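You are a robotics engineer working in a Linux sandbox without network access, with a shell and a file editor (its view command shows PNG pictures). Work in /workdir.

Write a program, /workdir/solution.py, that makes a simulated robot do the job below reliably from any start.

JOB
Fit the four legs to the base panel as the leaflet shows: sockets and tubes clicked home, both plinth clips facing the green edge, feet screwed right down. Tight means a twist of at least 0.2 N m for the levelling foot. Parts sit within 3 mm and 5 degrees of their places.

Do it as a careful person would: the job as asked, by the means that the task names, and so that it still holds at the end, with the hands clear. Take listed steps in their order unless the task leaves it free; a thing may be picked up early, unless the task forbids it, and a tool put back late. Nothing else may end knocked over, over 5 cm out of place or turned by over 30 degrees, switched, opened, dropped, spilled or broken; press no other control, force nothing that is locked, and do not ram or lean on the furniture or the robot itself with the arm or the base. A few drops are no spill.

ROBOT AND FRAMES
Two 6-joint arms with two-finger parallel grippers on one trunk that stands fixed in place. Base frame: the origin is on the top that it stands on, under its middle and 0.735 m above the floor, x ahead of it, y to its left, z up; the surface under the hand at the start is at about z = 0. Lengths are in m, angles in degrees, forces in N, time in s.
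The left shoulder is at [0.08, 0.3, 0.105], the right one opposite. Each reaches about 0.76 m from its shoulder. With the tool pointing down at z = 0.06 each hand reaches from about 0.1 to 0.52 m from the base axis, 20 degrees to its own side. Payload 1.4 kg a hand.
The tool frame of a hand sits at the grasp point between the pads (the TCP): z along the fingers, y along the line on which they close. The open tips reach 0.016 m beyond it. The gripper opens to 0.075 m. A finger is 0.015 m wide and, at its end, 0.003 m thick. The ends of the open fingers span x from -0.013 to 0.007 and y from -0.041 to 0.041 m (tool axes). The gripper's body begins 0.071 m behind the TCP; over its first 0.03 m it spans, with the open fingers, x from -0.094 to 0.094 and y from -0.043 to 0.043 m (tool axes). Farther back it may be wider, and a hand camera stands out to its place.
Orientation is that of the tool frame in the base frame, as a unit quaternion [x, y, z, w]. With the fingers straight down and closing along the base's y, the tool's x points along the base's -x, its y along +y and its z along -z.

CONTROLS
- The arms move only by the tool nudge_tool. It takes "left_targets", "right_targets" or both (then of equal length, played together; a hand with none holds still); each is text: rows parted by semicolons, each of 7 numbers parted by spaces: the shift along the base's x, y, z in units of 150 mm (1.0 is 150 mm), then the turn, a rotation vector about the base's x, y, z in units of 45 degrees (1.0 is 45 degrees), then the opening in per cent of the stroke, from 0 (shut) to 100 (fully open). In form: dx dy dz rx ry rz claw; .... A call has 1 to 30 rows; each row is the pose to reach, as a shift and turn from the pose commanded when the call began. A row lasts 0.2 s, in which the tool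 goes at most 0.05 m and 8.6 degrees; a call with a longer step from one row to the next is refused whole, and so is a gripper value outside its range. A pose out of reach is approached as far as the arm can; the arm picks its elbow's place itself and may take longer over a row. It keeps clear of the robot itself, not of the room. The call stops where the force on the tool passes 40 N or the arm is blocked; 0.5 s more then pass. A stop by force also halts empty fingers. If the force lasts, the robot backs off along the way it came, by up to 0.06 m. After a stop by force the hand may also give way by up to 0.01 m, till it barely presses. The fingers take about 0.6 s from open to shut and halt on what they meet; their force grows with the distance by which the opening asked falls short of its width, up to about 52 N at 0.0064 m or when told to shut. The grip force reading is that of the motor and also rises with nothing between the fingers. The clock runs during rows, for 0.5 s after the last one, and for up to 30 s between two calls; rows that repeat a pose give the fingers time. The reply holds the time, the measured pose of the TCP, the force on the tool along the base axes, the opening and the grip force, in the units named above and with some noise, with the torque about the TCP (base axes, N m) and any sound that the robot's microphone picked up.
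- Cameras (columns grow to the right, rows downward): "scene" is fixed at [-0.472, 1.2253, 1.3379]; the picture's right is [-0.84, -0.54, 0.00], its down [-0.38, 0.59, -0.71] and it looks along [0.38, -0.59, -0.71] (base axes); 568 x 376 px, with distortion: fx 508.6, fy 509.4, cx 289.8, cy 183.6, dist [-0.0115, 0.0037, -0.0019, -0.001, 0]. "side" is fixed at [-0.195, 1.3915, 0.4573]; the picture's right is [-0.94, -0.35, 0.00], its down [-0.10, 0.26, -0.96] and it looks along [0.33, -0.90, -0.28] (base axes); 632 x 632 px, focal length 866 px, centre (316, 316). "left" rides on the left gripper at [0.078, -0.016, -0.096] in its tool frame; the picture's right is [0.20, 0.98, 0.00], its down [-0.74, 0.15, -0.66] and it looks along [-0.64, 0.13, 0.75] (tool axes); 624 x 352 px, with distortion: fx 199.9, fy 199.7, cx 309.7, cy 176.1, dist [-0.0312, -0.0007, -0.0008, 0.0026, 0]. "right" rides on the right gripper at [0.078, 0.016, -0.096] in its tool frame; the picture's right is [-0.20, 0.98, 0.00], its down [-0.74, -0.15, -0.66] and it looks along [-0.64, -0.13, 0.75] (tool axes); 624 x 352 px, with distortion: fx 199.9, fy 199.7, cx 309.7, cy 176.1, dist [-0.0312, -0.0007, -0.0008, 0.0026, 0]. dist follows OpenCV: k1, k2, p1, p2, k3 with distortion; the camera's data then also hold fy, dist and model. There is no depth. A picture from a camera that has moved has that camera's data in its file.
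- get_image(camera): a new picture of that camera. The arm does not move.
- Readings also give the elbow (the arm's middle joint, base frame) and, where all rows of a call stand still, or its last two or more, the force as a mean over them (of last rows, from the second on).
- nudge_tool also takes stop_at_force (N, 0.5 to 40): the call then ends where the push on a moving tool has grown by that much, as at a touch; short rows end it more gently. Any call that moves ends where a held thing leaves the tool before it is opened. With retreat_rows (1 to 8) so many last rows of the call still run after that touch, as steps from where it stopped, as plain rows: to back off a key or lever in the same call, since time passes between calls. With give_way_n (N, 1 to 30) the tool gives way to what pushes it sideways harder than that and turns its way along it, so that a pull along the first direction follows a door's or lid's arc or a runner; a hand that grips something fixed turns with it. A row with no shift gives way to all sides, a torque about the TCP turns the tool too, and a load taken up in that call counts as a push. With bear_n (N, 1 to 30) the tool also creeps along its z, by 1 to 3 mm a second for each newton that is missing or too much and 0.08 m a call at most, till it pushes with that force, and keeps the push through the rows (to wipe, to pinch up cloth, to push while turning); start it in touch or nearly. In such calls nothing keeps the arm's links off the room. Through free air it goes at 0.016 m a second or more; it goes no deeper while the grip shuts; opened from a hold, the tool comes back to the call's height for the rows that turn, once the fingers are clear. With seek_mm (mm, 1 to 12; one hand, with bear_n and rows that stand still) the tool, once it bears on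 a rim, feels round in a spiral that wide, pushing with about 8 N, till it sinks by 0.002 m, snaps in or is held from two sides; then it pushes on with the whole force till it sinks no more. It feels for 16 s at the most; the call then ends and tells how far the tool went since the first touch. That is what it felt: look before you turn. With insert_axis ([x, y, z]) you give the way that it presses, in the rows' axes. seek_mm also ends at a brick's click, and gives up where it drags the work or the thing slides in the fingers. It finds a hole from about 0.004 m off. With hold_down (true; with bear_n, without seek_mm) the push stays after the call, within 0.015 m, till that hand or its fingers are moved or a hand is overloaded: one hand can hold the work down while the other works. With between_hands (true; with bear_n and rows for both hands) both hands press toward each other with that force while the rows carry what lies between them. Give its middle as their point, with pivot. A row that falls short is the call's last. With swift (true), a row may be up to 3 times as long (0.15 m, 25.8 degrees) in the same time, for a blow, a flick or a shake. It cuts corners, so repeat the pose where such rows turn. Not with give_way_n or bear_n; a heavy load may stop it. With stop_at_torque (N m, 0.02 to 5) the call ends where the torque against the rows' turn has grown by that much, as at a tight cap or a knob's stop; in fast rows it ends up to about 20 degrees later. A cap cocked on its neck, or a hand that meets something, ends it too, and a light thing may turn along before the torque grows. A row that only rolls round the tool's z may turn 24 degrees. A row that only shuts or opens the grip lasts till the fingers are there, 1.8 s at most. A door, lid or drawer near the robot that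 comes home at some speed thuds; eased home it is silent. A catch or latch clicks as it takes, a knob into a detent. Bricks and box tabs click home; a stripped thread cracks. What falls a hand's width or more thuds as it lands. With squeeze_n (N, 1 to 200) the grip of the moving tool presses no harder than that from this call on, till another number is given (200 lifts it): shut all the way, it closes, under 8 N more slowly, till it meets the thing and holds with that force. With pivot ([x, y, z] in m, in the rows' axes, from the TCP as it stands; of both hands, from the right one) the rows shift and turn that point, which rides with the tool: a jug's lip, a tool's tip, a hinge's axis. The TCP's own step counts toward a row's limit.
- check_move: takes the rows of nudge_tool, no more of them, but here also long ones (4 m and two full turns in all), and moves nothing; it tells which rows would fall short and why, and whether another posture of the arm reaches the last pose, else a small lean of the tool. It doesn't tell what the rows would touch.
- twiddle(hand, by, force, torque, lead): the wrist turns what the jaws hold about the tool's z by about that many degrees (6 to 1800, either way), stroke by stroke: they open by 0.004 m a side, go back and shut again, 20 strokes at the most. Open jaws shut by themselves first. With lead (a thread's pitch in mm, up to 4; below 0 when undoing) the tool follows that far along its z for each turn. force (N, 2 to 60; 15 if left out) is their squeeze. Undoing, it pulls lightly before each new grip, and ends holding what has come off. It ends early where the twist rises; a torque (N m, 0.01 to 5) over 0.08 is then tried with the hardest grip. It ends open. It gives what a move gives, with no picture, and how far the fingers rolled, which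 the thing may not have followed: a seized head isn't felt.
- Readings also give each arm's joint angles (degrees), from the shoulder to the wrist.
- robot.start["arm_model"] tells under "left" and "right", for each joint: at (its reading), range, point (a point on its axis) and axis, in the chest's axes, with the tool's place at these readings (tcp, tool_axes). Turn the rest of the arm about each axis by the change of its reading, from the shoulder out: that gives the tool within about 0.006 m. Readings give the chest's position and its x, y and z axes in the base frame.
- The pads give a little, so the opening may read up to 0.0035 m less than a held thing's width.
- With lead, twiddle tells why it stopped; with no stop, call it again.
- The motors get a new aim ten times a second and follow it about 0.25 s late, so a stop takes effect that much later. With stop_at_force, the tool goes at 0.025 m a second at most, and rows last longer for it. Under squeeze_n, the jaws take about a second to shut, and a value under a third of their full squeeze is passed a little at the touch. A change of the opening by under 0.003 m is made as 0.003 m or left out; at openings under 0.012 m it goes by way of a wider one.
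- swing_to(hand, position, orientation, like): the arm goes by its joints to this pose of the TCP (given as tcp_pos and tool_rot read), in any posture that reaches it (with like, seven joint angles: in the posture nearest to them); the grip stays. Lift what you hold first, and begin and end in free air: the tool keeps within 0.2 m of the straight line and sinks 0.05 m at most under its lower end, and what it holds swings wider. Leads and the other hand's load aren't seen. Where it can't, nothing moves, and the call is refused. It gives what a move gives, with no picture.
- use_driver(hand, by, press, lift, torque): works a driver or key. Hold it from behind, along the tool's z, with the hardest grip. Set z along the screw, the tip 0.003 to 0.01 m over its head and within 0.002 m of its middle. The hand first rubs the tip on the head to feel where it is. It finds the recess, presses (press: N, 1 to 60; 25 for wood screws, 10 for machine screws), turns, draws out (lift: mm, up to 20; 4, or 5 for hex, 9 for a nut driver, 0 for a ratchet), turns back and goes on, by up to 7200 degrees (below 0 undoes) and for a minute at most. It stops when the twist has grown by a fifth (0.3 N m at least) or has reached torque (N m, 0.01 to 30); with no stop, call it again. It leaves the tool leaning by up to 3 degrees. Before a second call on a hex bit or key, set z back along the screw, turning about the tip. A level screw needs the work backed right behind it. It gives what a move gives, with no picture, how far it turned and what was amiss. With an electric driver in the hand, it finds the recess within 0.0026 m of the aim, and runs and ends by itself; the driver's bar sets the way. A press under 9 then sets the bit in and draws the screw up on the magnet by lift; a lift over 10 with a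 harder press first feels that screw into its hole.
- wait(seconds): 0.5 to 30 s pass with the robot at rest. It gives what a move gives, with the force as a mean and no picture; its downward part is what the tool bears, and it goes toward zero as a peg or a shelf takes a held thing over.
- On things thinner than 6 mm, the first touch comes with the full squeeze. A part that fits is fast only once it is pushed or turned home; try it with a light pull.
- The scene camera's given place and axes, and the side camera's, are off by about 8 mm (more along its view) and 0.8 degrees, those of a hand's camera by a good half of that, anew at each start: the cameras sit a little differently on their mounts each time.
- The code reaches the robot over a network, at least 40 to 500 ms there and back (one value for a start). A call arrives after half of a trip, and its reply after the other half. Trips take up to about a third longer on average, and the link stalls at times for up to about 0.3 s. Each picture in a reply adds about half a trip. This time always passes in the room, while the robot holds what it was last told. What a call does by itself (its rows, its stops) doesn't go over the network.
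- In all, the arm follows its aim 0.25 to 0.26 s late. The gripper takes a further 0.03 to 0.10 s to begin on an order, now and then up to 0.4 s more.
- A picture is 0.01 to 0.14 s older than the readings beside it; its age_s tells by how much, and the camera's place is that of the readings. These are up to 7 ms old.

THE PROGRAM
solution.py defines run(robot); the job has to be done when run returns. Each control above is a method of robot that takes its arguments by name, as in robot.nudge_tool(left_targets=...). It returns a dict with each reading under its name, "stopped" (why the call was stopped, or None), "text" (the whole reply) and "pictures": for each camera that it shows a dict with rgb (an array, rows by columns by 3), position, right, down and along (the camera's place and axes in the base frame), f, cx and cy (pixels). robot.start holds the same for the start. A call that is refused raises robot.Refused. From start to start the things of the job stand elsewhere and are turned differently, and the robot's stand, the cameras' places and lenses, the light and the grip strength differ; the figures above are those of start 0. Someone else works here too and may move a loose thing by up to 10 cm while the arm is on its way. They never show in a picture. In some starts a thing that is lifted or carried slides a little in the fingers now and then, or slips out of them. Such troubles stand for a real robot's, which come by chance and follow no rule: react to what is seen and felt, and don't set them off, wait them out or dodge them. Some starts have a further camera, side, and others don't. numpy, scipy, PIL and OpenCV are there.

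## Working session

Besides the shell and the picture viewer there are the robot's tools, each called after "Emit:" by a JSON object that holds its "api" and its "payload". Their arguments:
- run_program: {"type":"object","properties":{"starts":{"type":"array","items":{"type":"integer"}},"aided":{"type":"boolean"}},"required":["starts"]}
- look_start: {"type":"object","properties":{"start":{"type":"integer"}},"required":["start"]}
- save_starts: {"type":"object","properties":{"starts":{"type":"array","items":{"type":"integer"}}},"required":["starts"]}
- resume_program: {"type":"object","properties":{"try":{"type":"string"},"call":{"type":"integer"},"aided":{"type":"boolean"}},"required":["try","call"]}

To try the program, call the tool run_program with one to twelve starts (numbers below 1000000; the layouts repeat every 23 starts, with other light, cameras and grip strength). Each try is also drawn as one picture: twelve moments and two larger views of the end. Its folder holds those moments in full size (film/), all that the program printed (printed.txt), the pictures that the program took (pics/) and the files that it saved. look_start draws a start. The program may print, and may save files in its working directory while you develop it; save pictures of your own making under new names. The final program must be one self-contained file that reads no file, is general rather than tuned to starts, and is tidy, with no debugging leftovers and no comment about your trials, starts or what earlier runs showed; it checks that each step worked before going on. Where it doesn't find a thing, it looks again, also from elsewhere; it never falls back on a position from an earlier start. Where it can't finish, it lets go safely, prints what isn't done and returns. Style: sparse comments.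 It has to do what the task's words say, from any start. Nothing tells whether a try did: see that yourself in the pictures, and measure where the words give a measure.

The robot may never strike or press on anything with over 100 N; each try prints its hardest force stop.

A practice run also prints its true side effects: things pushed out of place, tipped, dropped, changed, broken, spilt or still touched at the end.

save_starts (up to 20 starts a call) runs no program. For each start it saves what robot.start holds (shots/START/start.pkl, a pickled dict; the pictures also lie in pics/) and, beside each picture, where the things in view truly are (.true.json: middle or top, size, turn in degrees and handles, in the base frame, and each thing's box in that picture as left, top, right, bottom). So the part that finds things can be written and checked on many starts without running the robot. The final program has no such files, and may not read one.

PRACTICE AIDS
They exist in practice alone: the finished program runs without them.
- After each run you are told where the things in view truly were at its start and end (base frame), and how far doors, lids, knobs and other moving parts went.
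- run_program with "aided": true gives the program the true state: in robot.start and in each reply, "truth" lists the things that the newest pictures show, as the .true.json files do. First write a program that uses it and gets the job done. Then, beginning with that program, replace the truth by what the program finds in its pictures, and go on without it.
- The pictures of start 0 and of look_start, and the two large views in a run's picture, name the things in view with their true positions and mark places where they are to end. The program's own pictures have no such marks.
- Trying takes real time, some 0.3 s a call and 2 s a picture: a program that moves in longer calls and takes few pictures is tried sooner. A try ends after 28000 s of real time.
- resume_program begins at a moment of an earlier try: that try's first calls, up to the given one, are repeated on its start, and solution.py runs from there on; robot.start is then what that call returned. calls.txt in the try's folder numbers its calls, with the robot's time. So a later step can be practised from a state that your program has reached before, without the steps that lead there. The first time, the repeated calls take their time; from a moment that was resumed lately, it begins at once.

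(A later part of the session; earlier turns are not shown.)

```bash
cd /workdir/dev; cat find.py room.py shapes.py
```

```text
CELL = 0.0025
GRID = np.stack(np.meshgrid(np.arange(-0.05, 0.8, CELL), np.arange(-0.65, 0.8, CELL), indexing='ij'), -1)
PANEL_TOP = 0.018


def lying(tilt, height, ways=1):
    """Poses on a level top, with the axis tilted by so many degrees in so many directions."""
    return list(pose(rz(np.arange(ways) * 2 * np.pi / ways) @ ry(tilt * DEG), height * EZ))


UPRIGHT = {'foot': lying(0, 0.021), 'socket': lying(0, 0.022) + lying(0, 0.028) + lying(27.5, 0.022, 8), 'tube': lying(0, 0.0535)}
OVERTURNED = {'foot': lying(180, 0.021) + lying(74.7, 0.0253, 12), 'socket': lying(180, 0.022) + lying(105.3, 0.0265, 12), 'tube': lying(180, 0.0535)}


def cell_of(xy):
    return tuple(np.moveaxis(np.clip(((xy - GRID[0, 0]) / CELL + 0.5).astype(int), 0, np.array(GRID.shape[:2]) - 1), -1, 0))


def top_view(shot, camera, image, z, grid=GRID):
    """The image laid on the level plane at height z, and where it is valid."""
    Q = apply(inv(camera), np.dstack([grid, np.full(grid.shape[:2], z)]))
    valid = shot.sees(Q.reshape(-1, 3)).reshape(Q.shape[:2])
    return cv2.remap(image, shot.project(Q).astype(np.float32), None, cv2.INTER_LINEAR), valid


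def panel_guess(shot, camera):
    """A score and a rough pose for the best white square with a green edge."""
    rgb, valid = top_view(shot, camera, shot.rgb, PANEL_TOP, GRID[::2, ::2])
    if valid.sum() < 2000:
        return 0.0, None
    tone = np.log(rgb + 8.0)
    tone -= np.median(tone[valid], 0)
    white = cv2.erode(np.clip(tone.min(2) / 0.2, -1, 1).astype(np.float32), np.ones((2, 2))) * valid
    green = np.clip((tone[..., 1] - tone[..., 0] - 0.1) / 0.15, 0, 1).astype(np.float32) * valid
    green = cv2.dilate(green, np.ones((5, 5)))
    cells = np.stack(np.meshgrid(*[np.arange(-48, 49) * 2 * CELL] * 2, indexing='ij'), -1)
    best = 0.0, None
    for yaw in np.arange(0, 360, 6) * DEG:
        u, v = np.moveaxis(cells @ rz(yaw)[:2, :2], 2, 0)
        size = np.maximum(np.abs(u), np.abs(v))
        inside, around, edge = size < 0.12, (size > 0.14) & (size < 0.17), (np.abs(u + 0.133) < 0.004) & (np.abs(v) < 0.13)
        score = (cv2.filter2D(white, -1, inside / inside.sum() - 0.6 * around / around.sum(), borderType=cv2.BORDER_CONSTANT) +
                 cv2.filter2D(green, -1, edge / edge.sum() - 2.0 * inside / inside.sum(), borderType=cv2.BORDER_CONSTANT))
        at = np.unravel_index(score.argmax(), score.shape)
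        if score[at] > best[0]:
            best = score[at], pose(rz(yaw), [*GRID[::2, ::2][at], PANEL_TOP])
    return best


def mosaic(views):
    """Brightness seen from above, 1 on the bare table, and how well each cell was seen."""
    total, weights = 0, 1e-6
    for shot, C in views:
        value, valid = top_view(shot, C, shot.rgb.max(2).astype(np.float32), 0.019)
        d2 = ((GRID - C[:2, 3]) ** 2).sum(2) + C[2, 3] ** 2
        w = valid * (C[2, 3] ** 2 / d2) ** 3 / d2
        if w.max() > 0.3:
            total, weights = total + w * value / np.median(value[w > 0.1 * w.max()]), weights + w
    return np.where(weights > 0.1, total / weights, 1).astype(np.float32), weights


def litter(views, known):
    """Distance from each cell to the nearest coloured thing, such as a wooden block."""
    total, weights = 0, 1e-6
    for shot, C in views:
        rgb, valid = top_view(shot, C, shot.rgb, 0.018)
        d2 = ((GRID - C[:2, 3]) ** 2).sum(2) + C[2, 3] ** 2
        w = valid * (C[2, 3] ** 2 / d2) ** 3 / d2
        if w.max() > 0.3:
            tone = np.log(rgb + np.float32(25))
            tone -= np.median(tone[w > 0.1 * w.max()], 0)
            total, weights = total + w * (np.ptp(tone, axis=2) > 0.2) * (tone.max(2) > -0.45), weights + w
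    coloured = cv2.morphologyEx((total / weights > 0.5).astype(np.uint8), cv2.MORPH_OPEN, np.ones((3, 3)))
    return cv2.distanceTransform((1 - coloured) * ~known, cv2.DIST_L2, 5) * CELL


def peaks(score, least, apart):
    n = int(2 * apart / CELL) | 1
    found = []
    for at in sorted(np.argwhere((score >= cv2.dilate(score, np.ones((5, 5)))) & (score > least)), key=lambda at: -score[tuple(at)]):
        if all(np.abs(at - other).max() > n // 2 for other in found):
            found.append(at)
    return [tuple(at) for at in found]


def sightings(views, allowed, fallen):
    """Rough guesses from the view from above: lists of (kind, pose) that may explain one spot. The fallen kinds may lie any way up."""
    bright, _ = mosaic(views)
    dark = np.clip((0.72 - bright) / 0.2, 0, 1)
    cells = np.stack(np.meshgrid(*[np.arange(-28, 29) * CELL] * 2, indexing='ij'), -1)
    r = np.linalg.norm(cells, axis=2)

    def contrast(image, inside, around, weight):
        return cv2.filter2D(image, -1, inside / inside.sum() - weight * around / around.sum()) * allowed

    for at in peaks(contrast(dark, r < 0.022, (r > 0.036) & (r < 0.046), 0.7), 0.4, 0.015)[:30]:
        yield [(kind, shift([*GRID[at], 0]) @ T) for kind in UPRIGHT for T in UPRIGHT[kind] + OVERTURNED[kind] * (kind in fallen)]
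    yaws, scores = np.arange(0, 180, 7.5) * DEG, []
    for yaw in yaws:
        u, v = np.abs(np.moveaxis(cells @ rz(yaw)[:2, :2], 2, 0))
        scores.append(contrast(dark, (u < 0.05) & (v < 0.013), (u < 0.066) & (v < 0.03) & ((u > 0.058) | (v > 0.022)), 0.7))
    for at in peaks(np.max(scores, 0), 0.55, 0.015)[:20]:
        yaw = yaws[np.argmax([s[at] for s in scores])]
        yield [('tube', pose(rz(yaw + flip) @ ry(np.pi / 2), [*GRID[at], 0.017])) for flip in (0, np.pi)]
    yaws, scores = np.arange(0, 360, 15) * DEG, []
    pale = np.clip(bright, 0.5, 1.3)
    for yaw in yaws:
        u, v = np.moveaxis(cells @ rz(yaw)[:2, :2], 2, 0)
        v = np.abs(v)
        face = (np.abs(r - 0.0192) < 0.002) | ((u > 0.019) & (u < 0.035) & (v < 0.007)) | ((np.abs(u - 0.0335) < 0.002) & (v < 0.023))
        shade = (r < 0.017) + 0.8 * ((u > 0.012) & (u < 0.032) & (v < 0.021) & (r > 0.021)) + 0.3 * (np.abs(r - 0.0235) < 0.003)
        scores.append(likeness(pale, cv2.GaussianBlur(-np.minimum(shade, 1) * ~face, (0, 0), 0.6), (r < 0.027) | ((u > 0) & (u < 0.04) & (v < 0.026))))
    for at in peaks(np.max(scores, 0) * allowed, 0.6, 0.015)[:6]:
        yield [('clip', pose(rz(yaws[np.argmax([s[at] for s in scores])] + a), [*GRID[at], 0.009])) for a in np.arange(0, 360, 45) * DEG]


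def likeness(image, pattern, window):
    """Normalised correlation with the pattern inside the window."""
    w = window / window.sum()
    pattern = (pattern - (pattern * w).sum()) * window
    variance = cv2.filter2D(image * image, -1, w) - cv2.filter2D(image, -1, w) ** 2
    return cv2.filter2D(image, -1, pattern * w) / np.sqrt((np.maximum(variance, 0) + 0.03 ** 2) * (pattern ** 2 * w).sum())


def judge(views, kind, T, others, sigma, rng):
    """Slide and turn a guess on the table to where it best fits all views; gives its score and pose."""
    groups = []
    for shot, C in views:
        back = inv(C)
        e = outline(shot, SHAPES[kind], back @ T, [(o.shape, back @ o.pose) for o in others])
        if len(e.Q) >= 12:
            groups.append(e.group(adjoint(back @ shift(T[:3, 3])) * sigma, 36, SHAPES[kind].contrast))
    if not groups:
        return 0.0, T
    x, score = search([(*group, flow[..., sigma > 0]) for *group, flow in groups], rng, 150)
    d = np.zeros(6)
    d[sigma > 0] = x * sigma[sigma > 0]
    return score - 0.08 * (kind == 'clip'), pose(nudge(d)[:3, :3] @ T[:3, :3], T[:3, 3] + d[:3])


def evidence(shot, back, shape, T, others):
    """How much a picture speaks for the shape being at T: edges that show count for it, missing ones against it."""
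    edges = outline(shot, shape, back @ T, [(o.shape, back @ o.pose) for o in others])
    if not len(edges.Q):
        return 0.0
    off, rise = edges.find(2.0)
    return (np.minimum(rise / 0.06, 1) * np.exp(-0.5 * off ** 2) - 0.45).sum()


def best_views(views, p, most=5):
    rated = []
    for shot, C in views:
        d = C[:3, 3] - p
        seen = shot.sees(apply(inv(C), p + 0.02 * ring(8))).mean()
        rated.append(seen ** 2 * d[2] / np.linalg.norm(d) ** 2.5)
    return [views[i] for i in np.argsort(rated)[::-1][:most] if rated[i] > 0.25 * max(rated) > 0]


def detect(views, allowed, ground, others, fallen, rng):
    """(score, kind, pose) of the parts seen, best first, no two in one place."""
    def likelihood(rating):
        return rating[0] + 0.08 * (rating[2] in fallen)

    rated = []
    for guesses in sightings(views, allowed, fallen):
        guesses = [(kind, shift(ground[cell_of(T[:2, 3])] * EZ) @ T) for kind, T in guesses]
        near = best_views(views, guesses[0][1][:3, 3])
        tried = sorted([(*judge(near[:3], kind, T, others, spread(0.006, 0, 0, 10), rng), kind) for kind, T in guesses], key=likelihood, reverse=True)
        rated += [(*judge(near, kind, T, others, spread(0.002, 0, 0, 6), rng), kind) for score, T, kind in tried[:4] if score > 0.15]
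    found = []
    for score, T, kind in sorted(rated, key=likelihood, reverse=True):
        if score > 0.56 and all(clearance(kind, T, k, U) > -0.008 for _, k, U in found):
            found.append((score, kind, T))
    return found


def beads(kind, T):
    """Centres and the radius of spheres that roughly fill a part."""
    if kind == 'tube':
        return apply(T, np.linspace(-0.04, 0.04, 7)[:, None] * EZ), 0.017
    return T[None, :3, 3], 0.025


def clearance(kind, T, other, U):
    (a, ra), (b, rb) = beads(kind, T), beads(other, U)
    return np.linalg.norm((a[:, None] - b)[..., :2], axis=2).min() - ra - rb


# Keeping clear

LEAFLET = Shape(boxes=[([0, -0.205, -0.02], [0.025, 0.215, 0.305]), ([0, -0.14, -0.02], [0.1, 0.15, 0.26]), ([0, -1.0, -0.02], [0.1, -0.54, 0.33])])
LEAFLET_ON_PANEL = pose(ry(20 * DEG), [0.162, 0, -PANEL_TOP])
SURROUNDINGS = Shape(boxes=[([0.37, -2, -0.1], [1, 2, 0.22]), ([-0.2, -1.2, -0.1], [0.16, -0.64, 0.05]), ([-0.3, 0.8, -0.1], [0.4, 1.3, 0.3])])
PARKED = np.array([95, -15, 100, 80, 0, 0]) * DEG


def mirrored(arm, q):
    return q * np.array([-1, 1, 1, 1, -1, -1]) ** (arm.hand == 'right')


def parked(arm):
    return np.abs(arm.q - mirrored(arm, PARKED)).max() < 10 * DEG


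def part_balls(kind):
    shape = SHAPES[kind]
    P = [r * ring(10) + z * EZ for r, z0, z1 in shape.cylinders for z in np.linspace(z0, z1, 2 + int((z1 - z0) / 0.025))]
    P += [np.array(np.meshgrid(*box.T)).reshape(3, -1).T for box in shape.boxes]
    return np.c_[np.vstack(P), np.zeros(len(np.vstack(P)))]


class Room:
    def __init__(self, arms):
        self.arms, self.panel, self.parts, self.floor = arms, None, [], 0.11
        arms[0].other, arms[1].other = arms[::-1]
        self.litter = np.ones(GRID.shape[:2], np.float32)

    def on_panel(self, grid):
        return np.moveaxis((grid - self.panel.T[:2, 3]) @ self.panel.T[:2, :2], -1, 0)

    def table(self, inset=0.0):
        """The cells round the panel where loose parts may lie."""
        u, v = self.on_panel(GRID)
        inside = (u < 0.35 - inset) & (np.abs(v) < 0.6 - 2 * inset) & (GRID[..., 0] > 0.02 + 2 * inset)
        return inside & ~((u > 0.14 - inset) & (np.abs(v) < 0.2 + inset)) & (np.maximum(np.abs(u), np.abs(v)) > 0.145 + inset)

    def clearance(self, arm, Q, opening, load=None, skip=(), resting=False):
        """Least distance of the hand and forearm from anything for each row of joints; load is (kind, pose in the hand).

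        A resting hand may come close to the table, and the other arm is taken as parked."""
        T, at = arm.frames(np.asarray(Q))
        balls = hand_balls(arm.hand, opening)
        if load:
            carried = part_balls(load[0])
            balls = np.vstack([balls, np.c_[apply(load[1], carried[:, :3]), carried[:, 3]]])
        P = np.concatenate([link_balls(at)[:, 4:], apply(T, balls[:, :3])], 1)
        radius = np.r_[[0.04] * 6, balls[:, 3]]
        scale = np.where(radius == 0, 4.0 if resting else 1.0, 1.0)
        D = np.minimum(scale * (P[..., 2] - self.floor), np.hypot(self.litter[cell_of(P[..., :2])], scale * np.maximum(P[..., 2] - PANEL_TOP, 0)))
        things = [(MAST, np.eye(4)), (SHOULDER, shift(arm_base(arm.hand)))] if load else []
        if self.panel:
            things += [(SURROUNDINGS, self.panel.T), (LEAFLET, self.panel.T @ LEAFLET_ON_PANEL)]
        for shape, U in things:
            D = np.minimum(D, shape.distance(apply(inv(U), P)))
        for part in self.parts:
            if part not in skip and part is not arm.held:
                U = part.pose
                near = ((P - U[:3, 3]) ** 2).sum(2) < 0.13 ** 2
                D[near] = np.minimum(D[near], part.shape.distance(apply(inv(U), P[near])))
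        least = (D - radius).min(1)
        U, joints = arm.other.frames(mirrored(arm.other, PARKED) if resting else arm.other.q)
        centres = np.vstack([link_balls(joints), apply(U, np.array([[-0.04, 0, -0.11], [-0.03, 0, -0.04], [0.05, 0, -0.1], [0, 0, 0]]))])
        few = np.r_[np.arange(6, P.shape[1], 5), np.flatnonzero(radius > 0.02)]
        least = np.minimum(least, (np.linalg.norm(P[:, few, None] - centres, axis=3).min(2) - radius[few]).min(1) - 0.085)
        return np.minimum(least, elbow_room(arm.hand, np.asarray(Q)) - 0.004)

    def route(self, arm, goal, rng, start=None, opening=None, room=0.02):
        """Joint waypoints to the goal that keep clear of everything, or None."""
        start = arm.q if start is None else start
        load = arm.held and (arm.held.kind, arm.held.T)
        opening = max(arm.width, arm.opening) if opening is None else opening
        ends = self.clearance(arm, [start, goal], opening, load)

        def free(a, b):
            n = 2 + int(np.abs((b - a) * [0.5, 0.5, 0.45, 0.25, 0.2, 0.12]).sum() / 0.025)
            Q = np.linspace(a, b, n + 1)
            tcp = fk(arm.hand, Q)[:, :3, 3]
            need = np.min([c - 0.003 + 12 * room * np.linalg.norm(tcp - fk(arm.hand, q)[:3, 3], axis=1) for c, q in zip(ends, (start, goal))], 0)
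            return all((self.clearance(arm, Q[k], opening, load) > np.minimum(need[k], room)).all() for k in (slice(2, None, 4), slice(None)) if len(Q[k]))

        def lifted(q, by):
            return np.clip(q - by * np.array([0, 1, 0.3, -0.3, 0, 0]), LOW + 3 * DEG, HIGH - 3 * DEG)

        if free(start, goal):
            return [goal]
        for by in np.array([8, 16, 25, 36, 50]) * DEG:
            for path in ([lifted((start + goal) / 2, by)], [lifted(start, by)], [lifted(goal, by)], [lifted(start, by), lifted(goal, by)]):
                if all(free(a, b) for a, b in zip([start, *path], [*path, goal])):
                    return [*path, goal]
        trees = [[[start]], [[goal]]]
        for i in range(300):
            via = np.clip(lifted(start + rng.uniform(-0.1, 1.1) * (goal - start), rng.uniform(0, 45) * DEG) + rng.normal(0, 18 * DEG, 6),
                          LOW + 4 * DEG, HIGH - 4 * DEG)
            if self.clearance(arm, [via], opening, load)[0] < room:
                continue
            linked = []
            for tree in trees:
                near = [p for p in [tree[0], min(tree, key=lambda p: np.abs(p[-1] - via).sum())] if free(p[-1], via)]
                if near:
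                    tree.append(near[0] + [via])
                    linked.append(tree[-1])
            if len(linked) == 2:
                return linked[0][1:] + linked[1][-2::-1]
        return None


class Panel(Shape):
    """Origin in the middle of the top face; the green edge is at -x."""
    holes = np.array([[x, y, 0] for x in (-0.09, 0.09) for y in (-0.085, 0.085)])
    bias = 0.0

    def __init__(self):
        green, back, side = -0.126, 0.14, 0.132
        super().__init__(boxes=[([-back, -side, -0.018], [back, side, 0])])
        c = ring(20)
        parts = [stroke([green, -side, 0], [green, side, 0], 70, EX), stroke([back, -side, 0], [back, side, 0], 60, -EX)]
        parts += [stroke([green, s * side, 0], [back, s * side, 0], 60, -s * EY) for s in (-1, 1)]
        parts += [(h + 0.0077 * c, np.cross(EZ, c), c) for h in self.holes]
        self.lines = [np.vstack(v).astype(float) for v in zip(*parts)]

    def edges(self, eye, step):
        return self.lines


class Clip(Shape):
    """Origin in the middle of the ring; the plate faces +x. It is grey, and its top face is the brightest."""
    bias, contrast, bore, dark = 0.0, 0.05, 0.0178, False

    def __init__(self, rim=0.0213, neck=0.007, inner=0.031, outer=0.035, wing=0.0235, top=0.009):
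        super().__init__([(rim, -top, top)], [([rim - 0.002, -neck, -top], [inner, neck, top]), ([inner, -wing, -top], [outer, wing, top])])
        c = ring(30)
        k = c[(c[:, 0] < 0) | (np.abs(c[:, 1]) * rim > neck + 0.002)]
        parts = [(self.bore * c, np.cross(EZ, c), c), (rim * k, np.cross(EZ, k), -k), stroke([outer, -wing, 0], [outer, wing, 0], 14, -EX)]
        for s in (-1, 1):
            parts += [stroke([inner, s * (neck + 0.001), 0], [inner, s * wing, 0], 5, EX), stroke([rim, s * neck, 0], [inner, s * neck, 0], 4, -s * EY)]
        self.lines = [np.vstack(v).astype(float) for v in zip(*parts)]

    def edges(self, eye, step):
        (rim, _, top), (low, high) = self.cylinders[0], self.boxes[1]
        P, T, N = self.lines
        facing = (((eye - P) * N).sum(1) < 0)[:, None]
        parts = [(P + top * EZ, T, N * facing), ((P - top * EZ)[facing[:, 0]], T[facing[:, 0]], 0 * N[facing[:, 0]])]
        corners = [np.array([x, y, 0]) for x in (low[0], high[0]) for y in (low[1], high[1])]
        corners += [rim * rz(np.arctan2(eye[1], eye[0]) + s * np.arccos(min(rim / np.hypot(*eye[:2]), 1)))[:, 0] for s in (-1, 1)]
        parts += [stroke(c - 0.8 * top * EZ, c + 0.8 * top * EZ, 5, 0 * EZ) for c in corners if np.hypot(*eye[:2]) > 0.4 * eye[2]]
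        P, T, N = (np.vstack(v) for v in zip(*parts))
        free = self.depth(eye, P - eye, -0.0001) > 1
        return P[free], T[free], N[free]


SHAPES = {'panel': Panel(), 'clip': Clip(),
          'socket': Shape([(0.007, -0.022, -0.010), (0.029, -0.010, -0.0055), (0.0215, -0.0055, 0.022)]),
          'tube': Shape([(0.017, -0.0535, 0.02), (0.0151, 0.02, 0.0535)]),
          'foot': Shape([(0.0205, -0.021, 0.009), (0.0287, 0.009, 0.021)])}
```

```bash
cd /workdir/dev; cat arm.py world.py
```

```text
# Moving an arm

STIFFNESS = np.array([80, 80, 80, 10, 10, 10.0])
STROKE, MOST_OVERREACH = 0.075, 0.121
SUBSETS = [[j for j in range(6) if n >> j & 1] for n in range(1, 64)]
MAST = Shape([(0.03, -0.1, 0.7), (0.052, -0.1, 0.075)])
SHOULDER = Shape([(0.04, -0.11, 0.0)], [([-0.041, -0.105, -0.11], [0.041, 0.105, -0.045])])


def link_balls(at):
    """Balls along the upper arm, the forearm, the wrist and its motor."""
    b, s, e, w, c = (at[..., i:i + 1, :] for i in range(5))
    t = np.linspace(0.25, 1, 4)[:, None]
    return np.concatenate([s + t * (e - s), e + t * (w - e), c, c - 0.058 * unit(np.cross(np.cross(EZ, s - b), c - w))], -2)


def elbow_room(hand, Q):
    """How far each row of joints is from where the robot would stop the arm to spare its own body."""
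    T, at, _ = chain(hand, Q)
    balls = np.vstack([hand_balls(hand, STROKE)[:-7:3], hand_balls(hand, STROKE)[-7:-2]])
    P, radius = apply(T, balls[:, :3]), balls[:, 3]
    s, upper = at[:, 1:2], at[:, 2:3] - at[:, 1:2]
    t = np.clip(((P - s) * upper).sum(2) / UPPER ** 2, 0, 1)
    least = (np.linalg.norm(P - s - t[..., None] * upper, axis=2) - 0.048 + 0.03 * t - radius).min(1)
    P, radius = np.concatenate([P, link_balls(at)[:, 4:]], 1), np.r_[radius, [0.04] * 6]
    for shape, origin in ((MAST, 0), *((SHOULDER, arm_base(side)) for side in SIGN)):
        least = np.minimum(least, (shape.distance(P - origin) - radius).min(1))
    return least


class Halted(Exception):
    """A step did not work out."""


class Arm(Linkage):
    def __init__(self, robot, hand, belief):
        super().__init__(hand, belief)
        self.robot, self.opening, self.squeeze, self.heard = robot, STROKE, None, ''
        self.held, self.grasp, self.held_width, self.tries, self.shot = None, None, 0.0, 0, None
        self.q = read_joints(hand, robot.start[hand + '_joint angles'])
        self.aim, self.in_step, self.low, self.other = self.q, False, False, None
        self.take(robot.start)

    def take(self, reply):
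        q = read_joints(self.hand, reply[self.hand + '_joint angles'])
        T = fk(self.hand, q)
        J = point_jacobian(self.hand, q, T[:3, 3])[:3]
        q = q + J.T @ np.linalg.solve(J @ J.T + 0.25 ** 2 * np.eye(3), reply[self.hand + '_tcp_pos'] - T[:3, 3])
        step = q - self.q
        self.drift = np.abs(step).max()
        self.moved(q, np.where(np.abs(step) > 2 * DEG, np.tanh((self.aim - q) / (0.1 * DEG)),
                               np.clip(self.lean + (np.abs(step) > 0.1 * DEG) * step / (0.15 * DEG), -1, 1)))
        self.force = np.array(reply.get(self.hand + '_mean force', reply[self.hand + '_force']), float)
        self.torque = np.array(reply[self.hand + '_torque'], float)
        self.width = reply[self.hand + '_finger_gap']
        self.heard += reply['text']
        self.reply = reply

    def order(self, control, **arguments):
        try:
            return getattr(self.robot, control)(**arguments)
        except self.robot.Refused as why:
            raise Halted('the %s arm was refused: %s' % (self.hand, why))

    def lost_hold(self):
        """Whether the held part is gone; near other things the fingers may have closed on one of those instead."""
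        return self.held and self.width < max(0.4 * self.held_width, self.low * (self.grasp.width - 0.007))

    def wait(self, seconds=0.5):
        self.take(self.robot.wait(seconds=seconds))

    def swing(self, q):
        """Go by an absolute order, which also tells exactly what the arm is aiming at."""
        T = fk(self.hand, q)
        reply = self.order('swing_to', hand=self.hand, position=T[:3, 3].tolist(), orientation=Rot.from_matrix(T[:3, :3]).as_quat().tolist())
        self.aim, self.in_step = q, True
        self.take(reply)
        if reply['stopped']:
            self.lose_step()

    def lose_step(self):
        """A stop makes both arms aim at where they stand."""
        for arm in (self, self.other):
            arm.aim, arm.in_step = arm.q, False

    def resync(self):
        if not self.in_step and not self.low:
            self.swing(np.clip(self.q, LOW + DEG, HIGH - DEG))

    def play(self, aims, openings=None, **options):
        """One row for each of these joint aims."""
        openings = [self.opening] * len(aims) if openings is None else openings
        if self.squeeze:
            options['squeeze_n'], self.squeeze = self.squeeze, None
        for i in range(0, len(aims), 30):
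            before, said = self.aim, self.reply['text']
            T0, T = fk(self.hand, before), fk(self.hand, np.array(aims[i:i + 30]))
            rows = np.c_[(T[:, :3, 3] - T0[:3, 3]) / 0.15, Rot.from_matrix(T[:, :3, :3] @ T0[:3, :3].T).as_rotvec(degrees=True) / 45,
                         np.clip(np.array(openings[i:i + 30]) / STROKE * 100, 0, 100)]
            reply = self.order('nudge_tool', **{self.hand + '_targets': '; '.join(' '.join('%.5f' % v for v in r) for r in rows)}, **options)
            self.aim, self.opening = aims[i + len(T) - 1], openings[i + len(T) - 1]
            self.take(reply)
            short = re.search(r'out of reach.*?row (\d+)', reply['text'])
            if reply['stopped']:
                self.lose_step()
                raise Halted('the %s arm %s' % (self.hand, reply['stopped']))
            if short:
                self.aim, self.in_step = [before, *aims[i:]][int(short[1]) - 1], False
                raise Halted('the %s arm fell short' % self.hand)
            if self.lost_hold():
                raise Halted('the %s slipped out' % self.held.kind)
            if 'leant on' in reply['text'] and 'leant on' not in said:
                raise Halted('the %s arm touched something' % self.hand)

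    def rows(self, aims, speed=1.0):
        """Rows along straight joint paths through the aims."""
        rows, q = [], self.aim
        if not np.isfinite(aims).all():
            raise Halted('the %s arm cannot reach there' % self.hand)
        for goal in aims:
            T = fk(self.hand, np.linspace(q, goal, 41))
            turn = Rot.from_matrix(T[1:, :3, :3] @ np.swapaxes(T[:-1, :3, :3], 1, 2)).magnitude()
            most = max(np.linalg.norm(np.diff(T[:, :3, 3], axis=0), axis=1).max() / 0.048, turn.max() / (8.4 * DEG))
            rows += list(np.linspace(q, goal, 1 + max(1, int(np.ceil(40 * most / speed))))[1:])
            q = goal
        return rows

    def friction(self, q):
        """How far each joint comes to rest behind its aim."""
        weight = np.abs(weight_torque(*chain(self.hand, q)))
        return (np.array([0.27, 0.25, 0.3, 0.6, 0.6, 0.6]) + np.array([0, 0.11, 0.12, 0.45, 0, 0]) * weight) * DEG

    def slack(self, share):
        """The present aim, eased so that no joint is about to slip."""
        band = share * self.friction(self.q)
        return self.q + np.clip(self.aim - self.q, -band, band)

    def ease(self):
        """Stop pressing on anything."""
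        aim = self.slack(1.0)
        if np.abs(aim - self.aim).max() > 0.5 * DEG:
            self.play(self.rows([aim], 0.6) + [aim])

    def lead(self, path):
        """Aims that make the joints pass along the path in spite of friction."""
        steps = np.diff([self.q, *path], axis=0)
        return [np.clip(q + self.friction(q) * np.tanh(d / (0.4 * DEG)), LOW - DEG, HIGH + DEG) for q, d in zip(path, steps)]

    def follow(self, path, speed=1.0, **options):
        rows = self.rows(self.lead(path), speed)
        self.play(rows + rows[-1:], **options)

    def grip(self, opening, squeeze=None):
        self.squeeze = squeeze
        self.play([self.aim] * 2, [opening] * 2)

    def line(self, start, end, step=0.015):
        """Joint path along the straight line between two true tool poses."""
        d = twist(inv(start) @ end)
        n = int(np.ceil(max(np.linalg.norm(d[:3]) / step, np.linalg.norm(d[3:]) / (8 * DEG), 1)))
        return self.readings_for(np.array([start @ nudge(d * k / n) for k in range(1, n + 1)]))

    def jacobian_at(self, point):
        return point_jacobian(self.hand, self.angles(), apply(inv(self.stand()), point))

    def slide(self, goal, speed=0.4):
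        self.follow(self.line(self.pose, goal), speed)

    def lift(self, goal):
        """Slide up to the goal or, where that is out of reach, rise as high with the shoulder alone."""
        path, T = self.line(self.pose, goal), self.pose
        if margin(path).min() < 0:
            path = [self.q + (goal[2, 3] - T[2, 3]) / self.jacobian_at(T[:3, 3])[2, 1] * np.eye(6)[1]]
        self.follow(path, 0.4)

    def align(self, frame, goal, tolerance, hover=None, tries=12):
        """Bring a frame of the hand to the goal, moving the few joints that do it best; gives the number of moves.

        With hover it stays that much higher, at the place from which the shoulder alone lowers it onto the goal."""
        W = adjoint(pose(goal[:3, :3].T)) / tolerance[:, None]
        for moves in range(tries):
            T = self.pose @ frame
            e, J = np.r_[goal[:3, 3] - T[:3, 3], twist(goal @ inv(T))[3:]], self.jacobian_at(T[:3, 3])
            if hover:
                slide = J[:, 1] / J[2, 1] - np.eye(6)[2]
                e, J = e - slide * e[2] + hover * np.eye(6)[2], J - np.outer(slide, J[2])
            e, J = W @ e, W @ J
            note('  align', e, (self.aim - self.q) / DEG)
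            if (np.abs(e) < [1, 1, 1, 1.5, 1.5, 1.2]).all():
                return moves
            options = []
            for joints in SUBSETS:
                A = J[:, joints]
                d = np.linalg.solve(A.T @ A + np.eye(len(joints)) / (4 * DEG) ** 2, A.T @ e)
                options.append((((e - A @ d) ** 2).sum() + ((A * 0.17 * DEG) ** 2).sum() + ((d / (4 * DEG)) ** 2).sum(), joints, d))
            _, joints, d = min(options, key=lambda o: o[0])
            lag, band = self.aim - self.q, self.friction(self.q)
            aim = self.slack(0.4)
            aim[joints] = self.q[joints] + d + np.sign(d) * np.clip(np.sign(d) * lag[joints], band[joints], 2.2 * band[joints])
            if margin(aim) < -DEG:
                break
            self.play(self.rows([aim]) + [aim])
        return tries

    def sink(self, point, depth):
        """Lower the point with the shoulder alone."""
        aim = self.slack(0.25)
        self.play([aim])
        aim = aim.copy()
        aim[1] = self.q[1] - depth / self.jacobian_at(point)[2, 1] + self.friction(self.q)[1]
        self.play(self.rows([aim], 0.1) + [aim] * 2)

    def pushing(self, q, point, force):
        """The aim at which the joints, standing at q, press with this force at the point."""
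        _, at, axes = chain(self.hand, q + self.sag(q))
        return q + np.cross(axes, apply(inv(self.stand()), point)[..., None, :] - at) @ force / STIFFNESS

    def can_press(self, Q, point, force):
        return self.allowed(self.pushing(Q, point, -force * EZ), Q, MOST_OVERREACH - 0.008)

    def bear(self, q, point, force, speed=0.2):
        """Press down toward the joints q, but no harder than the robot allows; gives the force that was asked."""
        aims = np.linspace(self.q, self.pushing(q, point, -force * EZ), 41)
        k = np.flatnonzero(self.allowed(aims, self.q)).max(initial=0)
        self.play(self.rows([aims[k]], speed) + [aims[k]] * 2)
        return force * k / 40

    def allowed(self, aims, q, most=MOST_OVERREACH):
        """Which aims the robot accepts while the joints are held at q."""
        near = np.linalg.norm(fk(self.hand, aims)[:, :3, 3] - fk(self.hand, q)[..., :3, 3], axis=1) < most
        return near & (elbow_room(self.hand, aims) > 0.002) & (margin(aims) > -1.5 * DEG)

    def look(self):
        for _ in range(3):
            self.wait()
            if self.drift < 0.17 * DEG:
                break
        shot = Shot(self.robot.get_image(camera=self.hand)['pictures'][self.hand])
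        shot.arm, shot.joints = self, (self.q, self.lean)
        unsure = np.sqrt(np.diag(self.belief.P)[self.slot][self.MOUNT][:3].max())
        for P in (finger_points(self.width, -1), finger_points(self.width, 1), rail_points(self.width) - [0, 0, 0.008]):
            shot.hide(apply(inv(self.mount), P), int(2 + 2500 * unsure))
        self.shot = shot
        return shot


# What is known of the arms and the parts

class Belief:
    """One covariance over the errors of both arms' geometry and of the places of all things."""
    size = 80 + 6 * 40

    def __init__(self):
        self.P = np.zeros((self.size, self.size))
        self.members = []

    def join(self, member, sigma):
        taken = np.zeros(self.size + 1, bool)
        for m in self.members:
            taken[m.slot] = True
        start = next(i for i in range(self.size) if not taken[i:i + len(sigma)].any())
        member.slot, member.belief = slice(start, start + len(sigma)), self
        self.members.append(member)
        self.reset(member.slot, sigma)

    def reset(self, slot, sigma):
        self.P[slot], self.P[:, slot] = 0, 0
        self.P[slot, slot] = np.diag(np.square(sigma))

    def learn(self, A, H, g):
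        """Take in a measurement of A @ error, with information matrix H and gradient g."""
        PA = self.P @ A.T
        M = np.linalg.inv(np.eye(len(H)) + H @ A @ PA)
        self.P -= PA @ M @ H @ PA.T
        self.P = (self.P + self.P.T) / 2
        step = PA @ M @ g
        for m in self.members:
            m.correct(step[m.slot])


def spread(xy, z, tilt, yaw):
    return np.array([xy, xy, z, tilt * DEG, tilt * DEG, yaw * DEG])


class Thing:
    """A part, placed in the frame of its parent: the room (None), another thing or a hand."""

    def __init__(self, kind, T, parent=None):
        self.kind, self.shape, self.T, self.parent, self.below = kind, SHAPES[kind], T, parent, []

    @property
    def pose(self):
        return self.T if self.parent is None else self.parent.pose @ self.T

    def correct(self, d):
        if d.any():
            self.T = pose(nudge(d)[:3, :3] @ self.T[:3, :3], self.T[:3, 3] + d[:3])

    def jacobian(self):
        J = np.zeros((6, Belief.size)) if self.parent is None else self.parent.jacobian()
        J[:, self.slot] = adjoint((np.eye(4) if self.parent is None else self.parent.pose) @ shift(self.T[:3, 3]))
        return J

    def unrest(self):
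        """How far a part that lies loose may be from its guessed pose."""
        return spread(0.003, 0.0004, 1.5 if 0.1 < abs(self.T[2, 2]) < 0.98 else 0.3, 5)

    def loosen(self, sigma):
        self.belief.P[self.slot, self.slot] += np.diag(np.square(sigma))

    def attach(self, parent):
        """From now on the thing moves with this parent."""
        before, T = self.jacobian(), self.pose
        self.parent, self.T = parent, T if parent is None else inv(parent.pose) @ T
        after = self.jacobian()
        own = after[:, self.slot].copy()
        after[:, self.slot] = 0
        A, P = np.linalg.solve(own, before - after), self.belief.P
        rows = A @ P
        P[self.slot], P[:, self.slot] = rows, rows.T
        P[self.slot, self.slot] = rows @ A.T

    def bind(self, rows, misses, sigmas):
        """Take it as measured that rows @ (shift and turn in the parent's frame) = misses."""
        A = np.zeros((len(rows), Belief.size))
        A[:, self.slot] = rows
        H = np.diag(np.array(sigmas) ** -2.0)
        self.belief.learn(A, H, H @ misses)


class Linkage:
    """Where a hand and its camera truly are, given the joint readings."""
    OFFSET, LASH, FLEX, JITTER, BASE, MOUNT = (slice(a, b) for a, b in ((0, 6), (6, 12), (12, 18), (18, 24), (24, 30), (30, 36)))
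    JITTER_SIGMA = np.array([0.06, 0.05, 0.05, 0.1, 0.08, 0.08]) * DEG

    def __init__(self, hand, belief):
        self.hand = hand
        self.x = np.r_[np.zeros(6), np.array([-0.14, -0.04, -0.02, -0.02, -0.08, -0.05, 0, 0.04, 0.05, 0.45, 0.45, 0]) * DEG,
                       np.zeros(18)]
        self.doubt = np.r_[np.array([0.8, 0.8, 0.8, 2.2, 1.6, 3, *[0.05] * 6, 0, 0.03, 0.03, 0.25, 0.25, 0]) * DEG,
                           self.JITTER_SIGMA, spread(0.006, 0.003, 0.8, 0), spread(0.003, 0.003, 0.3, 0.3)]
        belief.join(self, self.doubt)
        self.q, self.lean, self.load = np.zeros(6), np.zeros(6), np.zeros(6)

    def correct(self, d):
        self.x += d

    def moved(self, q, lean):
        self.q, self.lean = q, lean
        self.x[self.JITTER] = 0
        self.belief.reset(slice(self.slot.start + self.JITTER.start, self.slot.start + self.JITTER.stop), self.JITTER_SIGMA)

    def stand(self):
        b = shift(arm_base(self.hand))
        return b @ nudge(self.x[self.BASE]) @ inv(b)

    def sag(self, q):
        return self.x[self.OFFSET] + self.x[self.FLEX] * weight_torque(*chain(self.hand, q))

    def angles(self):
        return self.q + self.sag(self.q) + self.x[self.LASH] * self.lean + self.x[self.JITTER] + self.x[self.FLEX] * self.load

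    @property
    def pose(self):
        return self.stand() @ fk(self.hand, self.angles())

    @property
    def mount(self):
        return camera_mount(self.hand) @ nudge(self.x[self.MOUNT])

    @property
    def camera(self):
        return self.pose @ self.mount

    def readings_for(self, T):
        """The joint readings at which the tool truly is at T."""
        q = ik(self.hand, inv(self.stand()) @ T)
        return q - self.sag(q - self.x[self.OFFSET])

    def frames(self, q):
        """The true tool pose and joint places for the readings q."""
        T, at, _ = chain(self.hand, q + self.sag(q))
        return self.stand() @ T, apply(self.stand(), at)

    def jacobian(self, camera=False):
        T, at, axes = chain(self.hand, self.angles())
        turn = adjoint(self.stand()) @ np.r_[np.cross(at, axes).T, axes.T]
        J = np.zeros((6, Belief.size))
        J[:, self.slot] = np.c_[turn, turn * self.lean, turn * (weight_torque(T, at, axes) + self.load), turn,
                                adjoint(shift(arm_base(self.hand))), adjoint(self.camera) * camera]
        return J


def covariance_root(S):
    w, V = np.linalg.eigh(S)
    return V * np.sqrt(np.maximum(w, 0))


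class Fit:
    """The best match of a thing's outline in one picture, within what is known of its place."""

    def __init__(self, shot, link, thing, others, rng):
        self.quality, self.count, self.sound = 0.0, 0, False
        C = inv(link.camera)
        X = C @ thing.pose
        rest = [(o.shape, C @ o.pose) for o in others]
        e = outline(shot, thing.shape, X, rest)
        if len(e.Q) < 12:
            return
        self.A = adjoint(C) @ (thing.jacobian() - link.jacobian(camera=True))
        S = self.A @ link.belief.P @ self.A.T
        L = covariance_root(S)
        z = np.zeros(6)
        if ((e.J @ L) ** 2).sum(1).mean() > 1.3 ** 2:
            z = L @ search([e.group(L, 70, thing.shape.contrast)], rng)[0]
        for reach, scale in ((3.0, 1.5), (2.5, 1.0), (2.0, 0.7), (2.0, 0.6)):
            e = outline(shot, thing.shape, nudge(z) @ X, rest)
            if len(e.Q) < 12:
                return
            off, rise = e.find(reach)
            off += thing.shape.bias
            w = np.minimum(rise / 0.12, 1) ** 2 / (1 + (off / scale) ** 2) ** 2
            w /= 0.3 ** 2 * (1 + w.sum() / 30)
            J = np.c_[e.J, np.ones(len(w))]
            H, g = J.T @ (J * w[:, None]), J.T @ (w * off)
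            H[6, 6] += 1 / 0.15 ** 2
            self.H = H[:6, :6] - np.outer(H[:6, 6], H[:6, 6]) / H[6, 6]
            self.g = g[:6] - H[:6, 6] * g[6] / H[6, 6] + self.H @ z
            pull = np.linalg.solve(np.eye(6) + self.H @ S, self.g)
            last, z = z, S @ pull
        good = (rise > 0.04) & (np.abs(off - e.J @ (z - last)) < 0.8)
        self.edges, self.good, self.count, self.quality, self.surprise = e, good, len(good), good.mean(), np.sqrt(max(pull @ z, 0))
        self.sound = self.count > (30 if thing.kind == 'panel' else 15) and self.quality > 0.6 and self.surprise < 5
```

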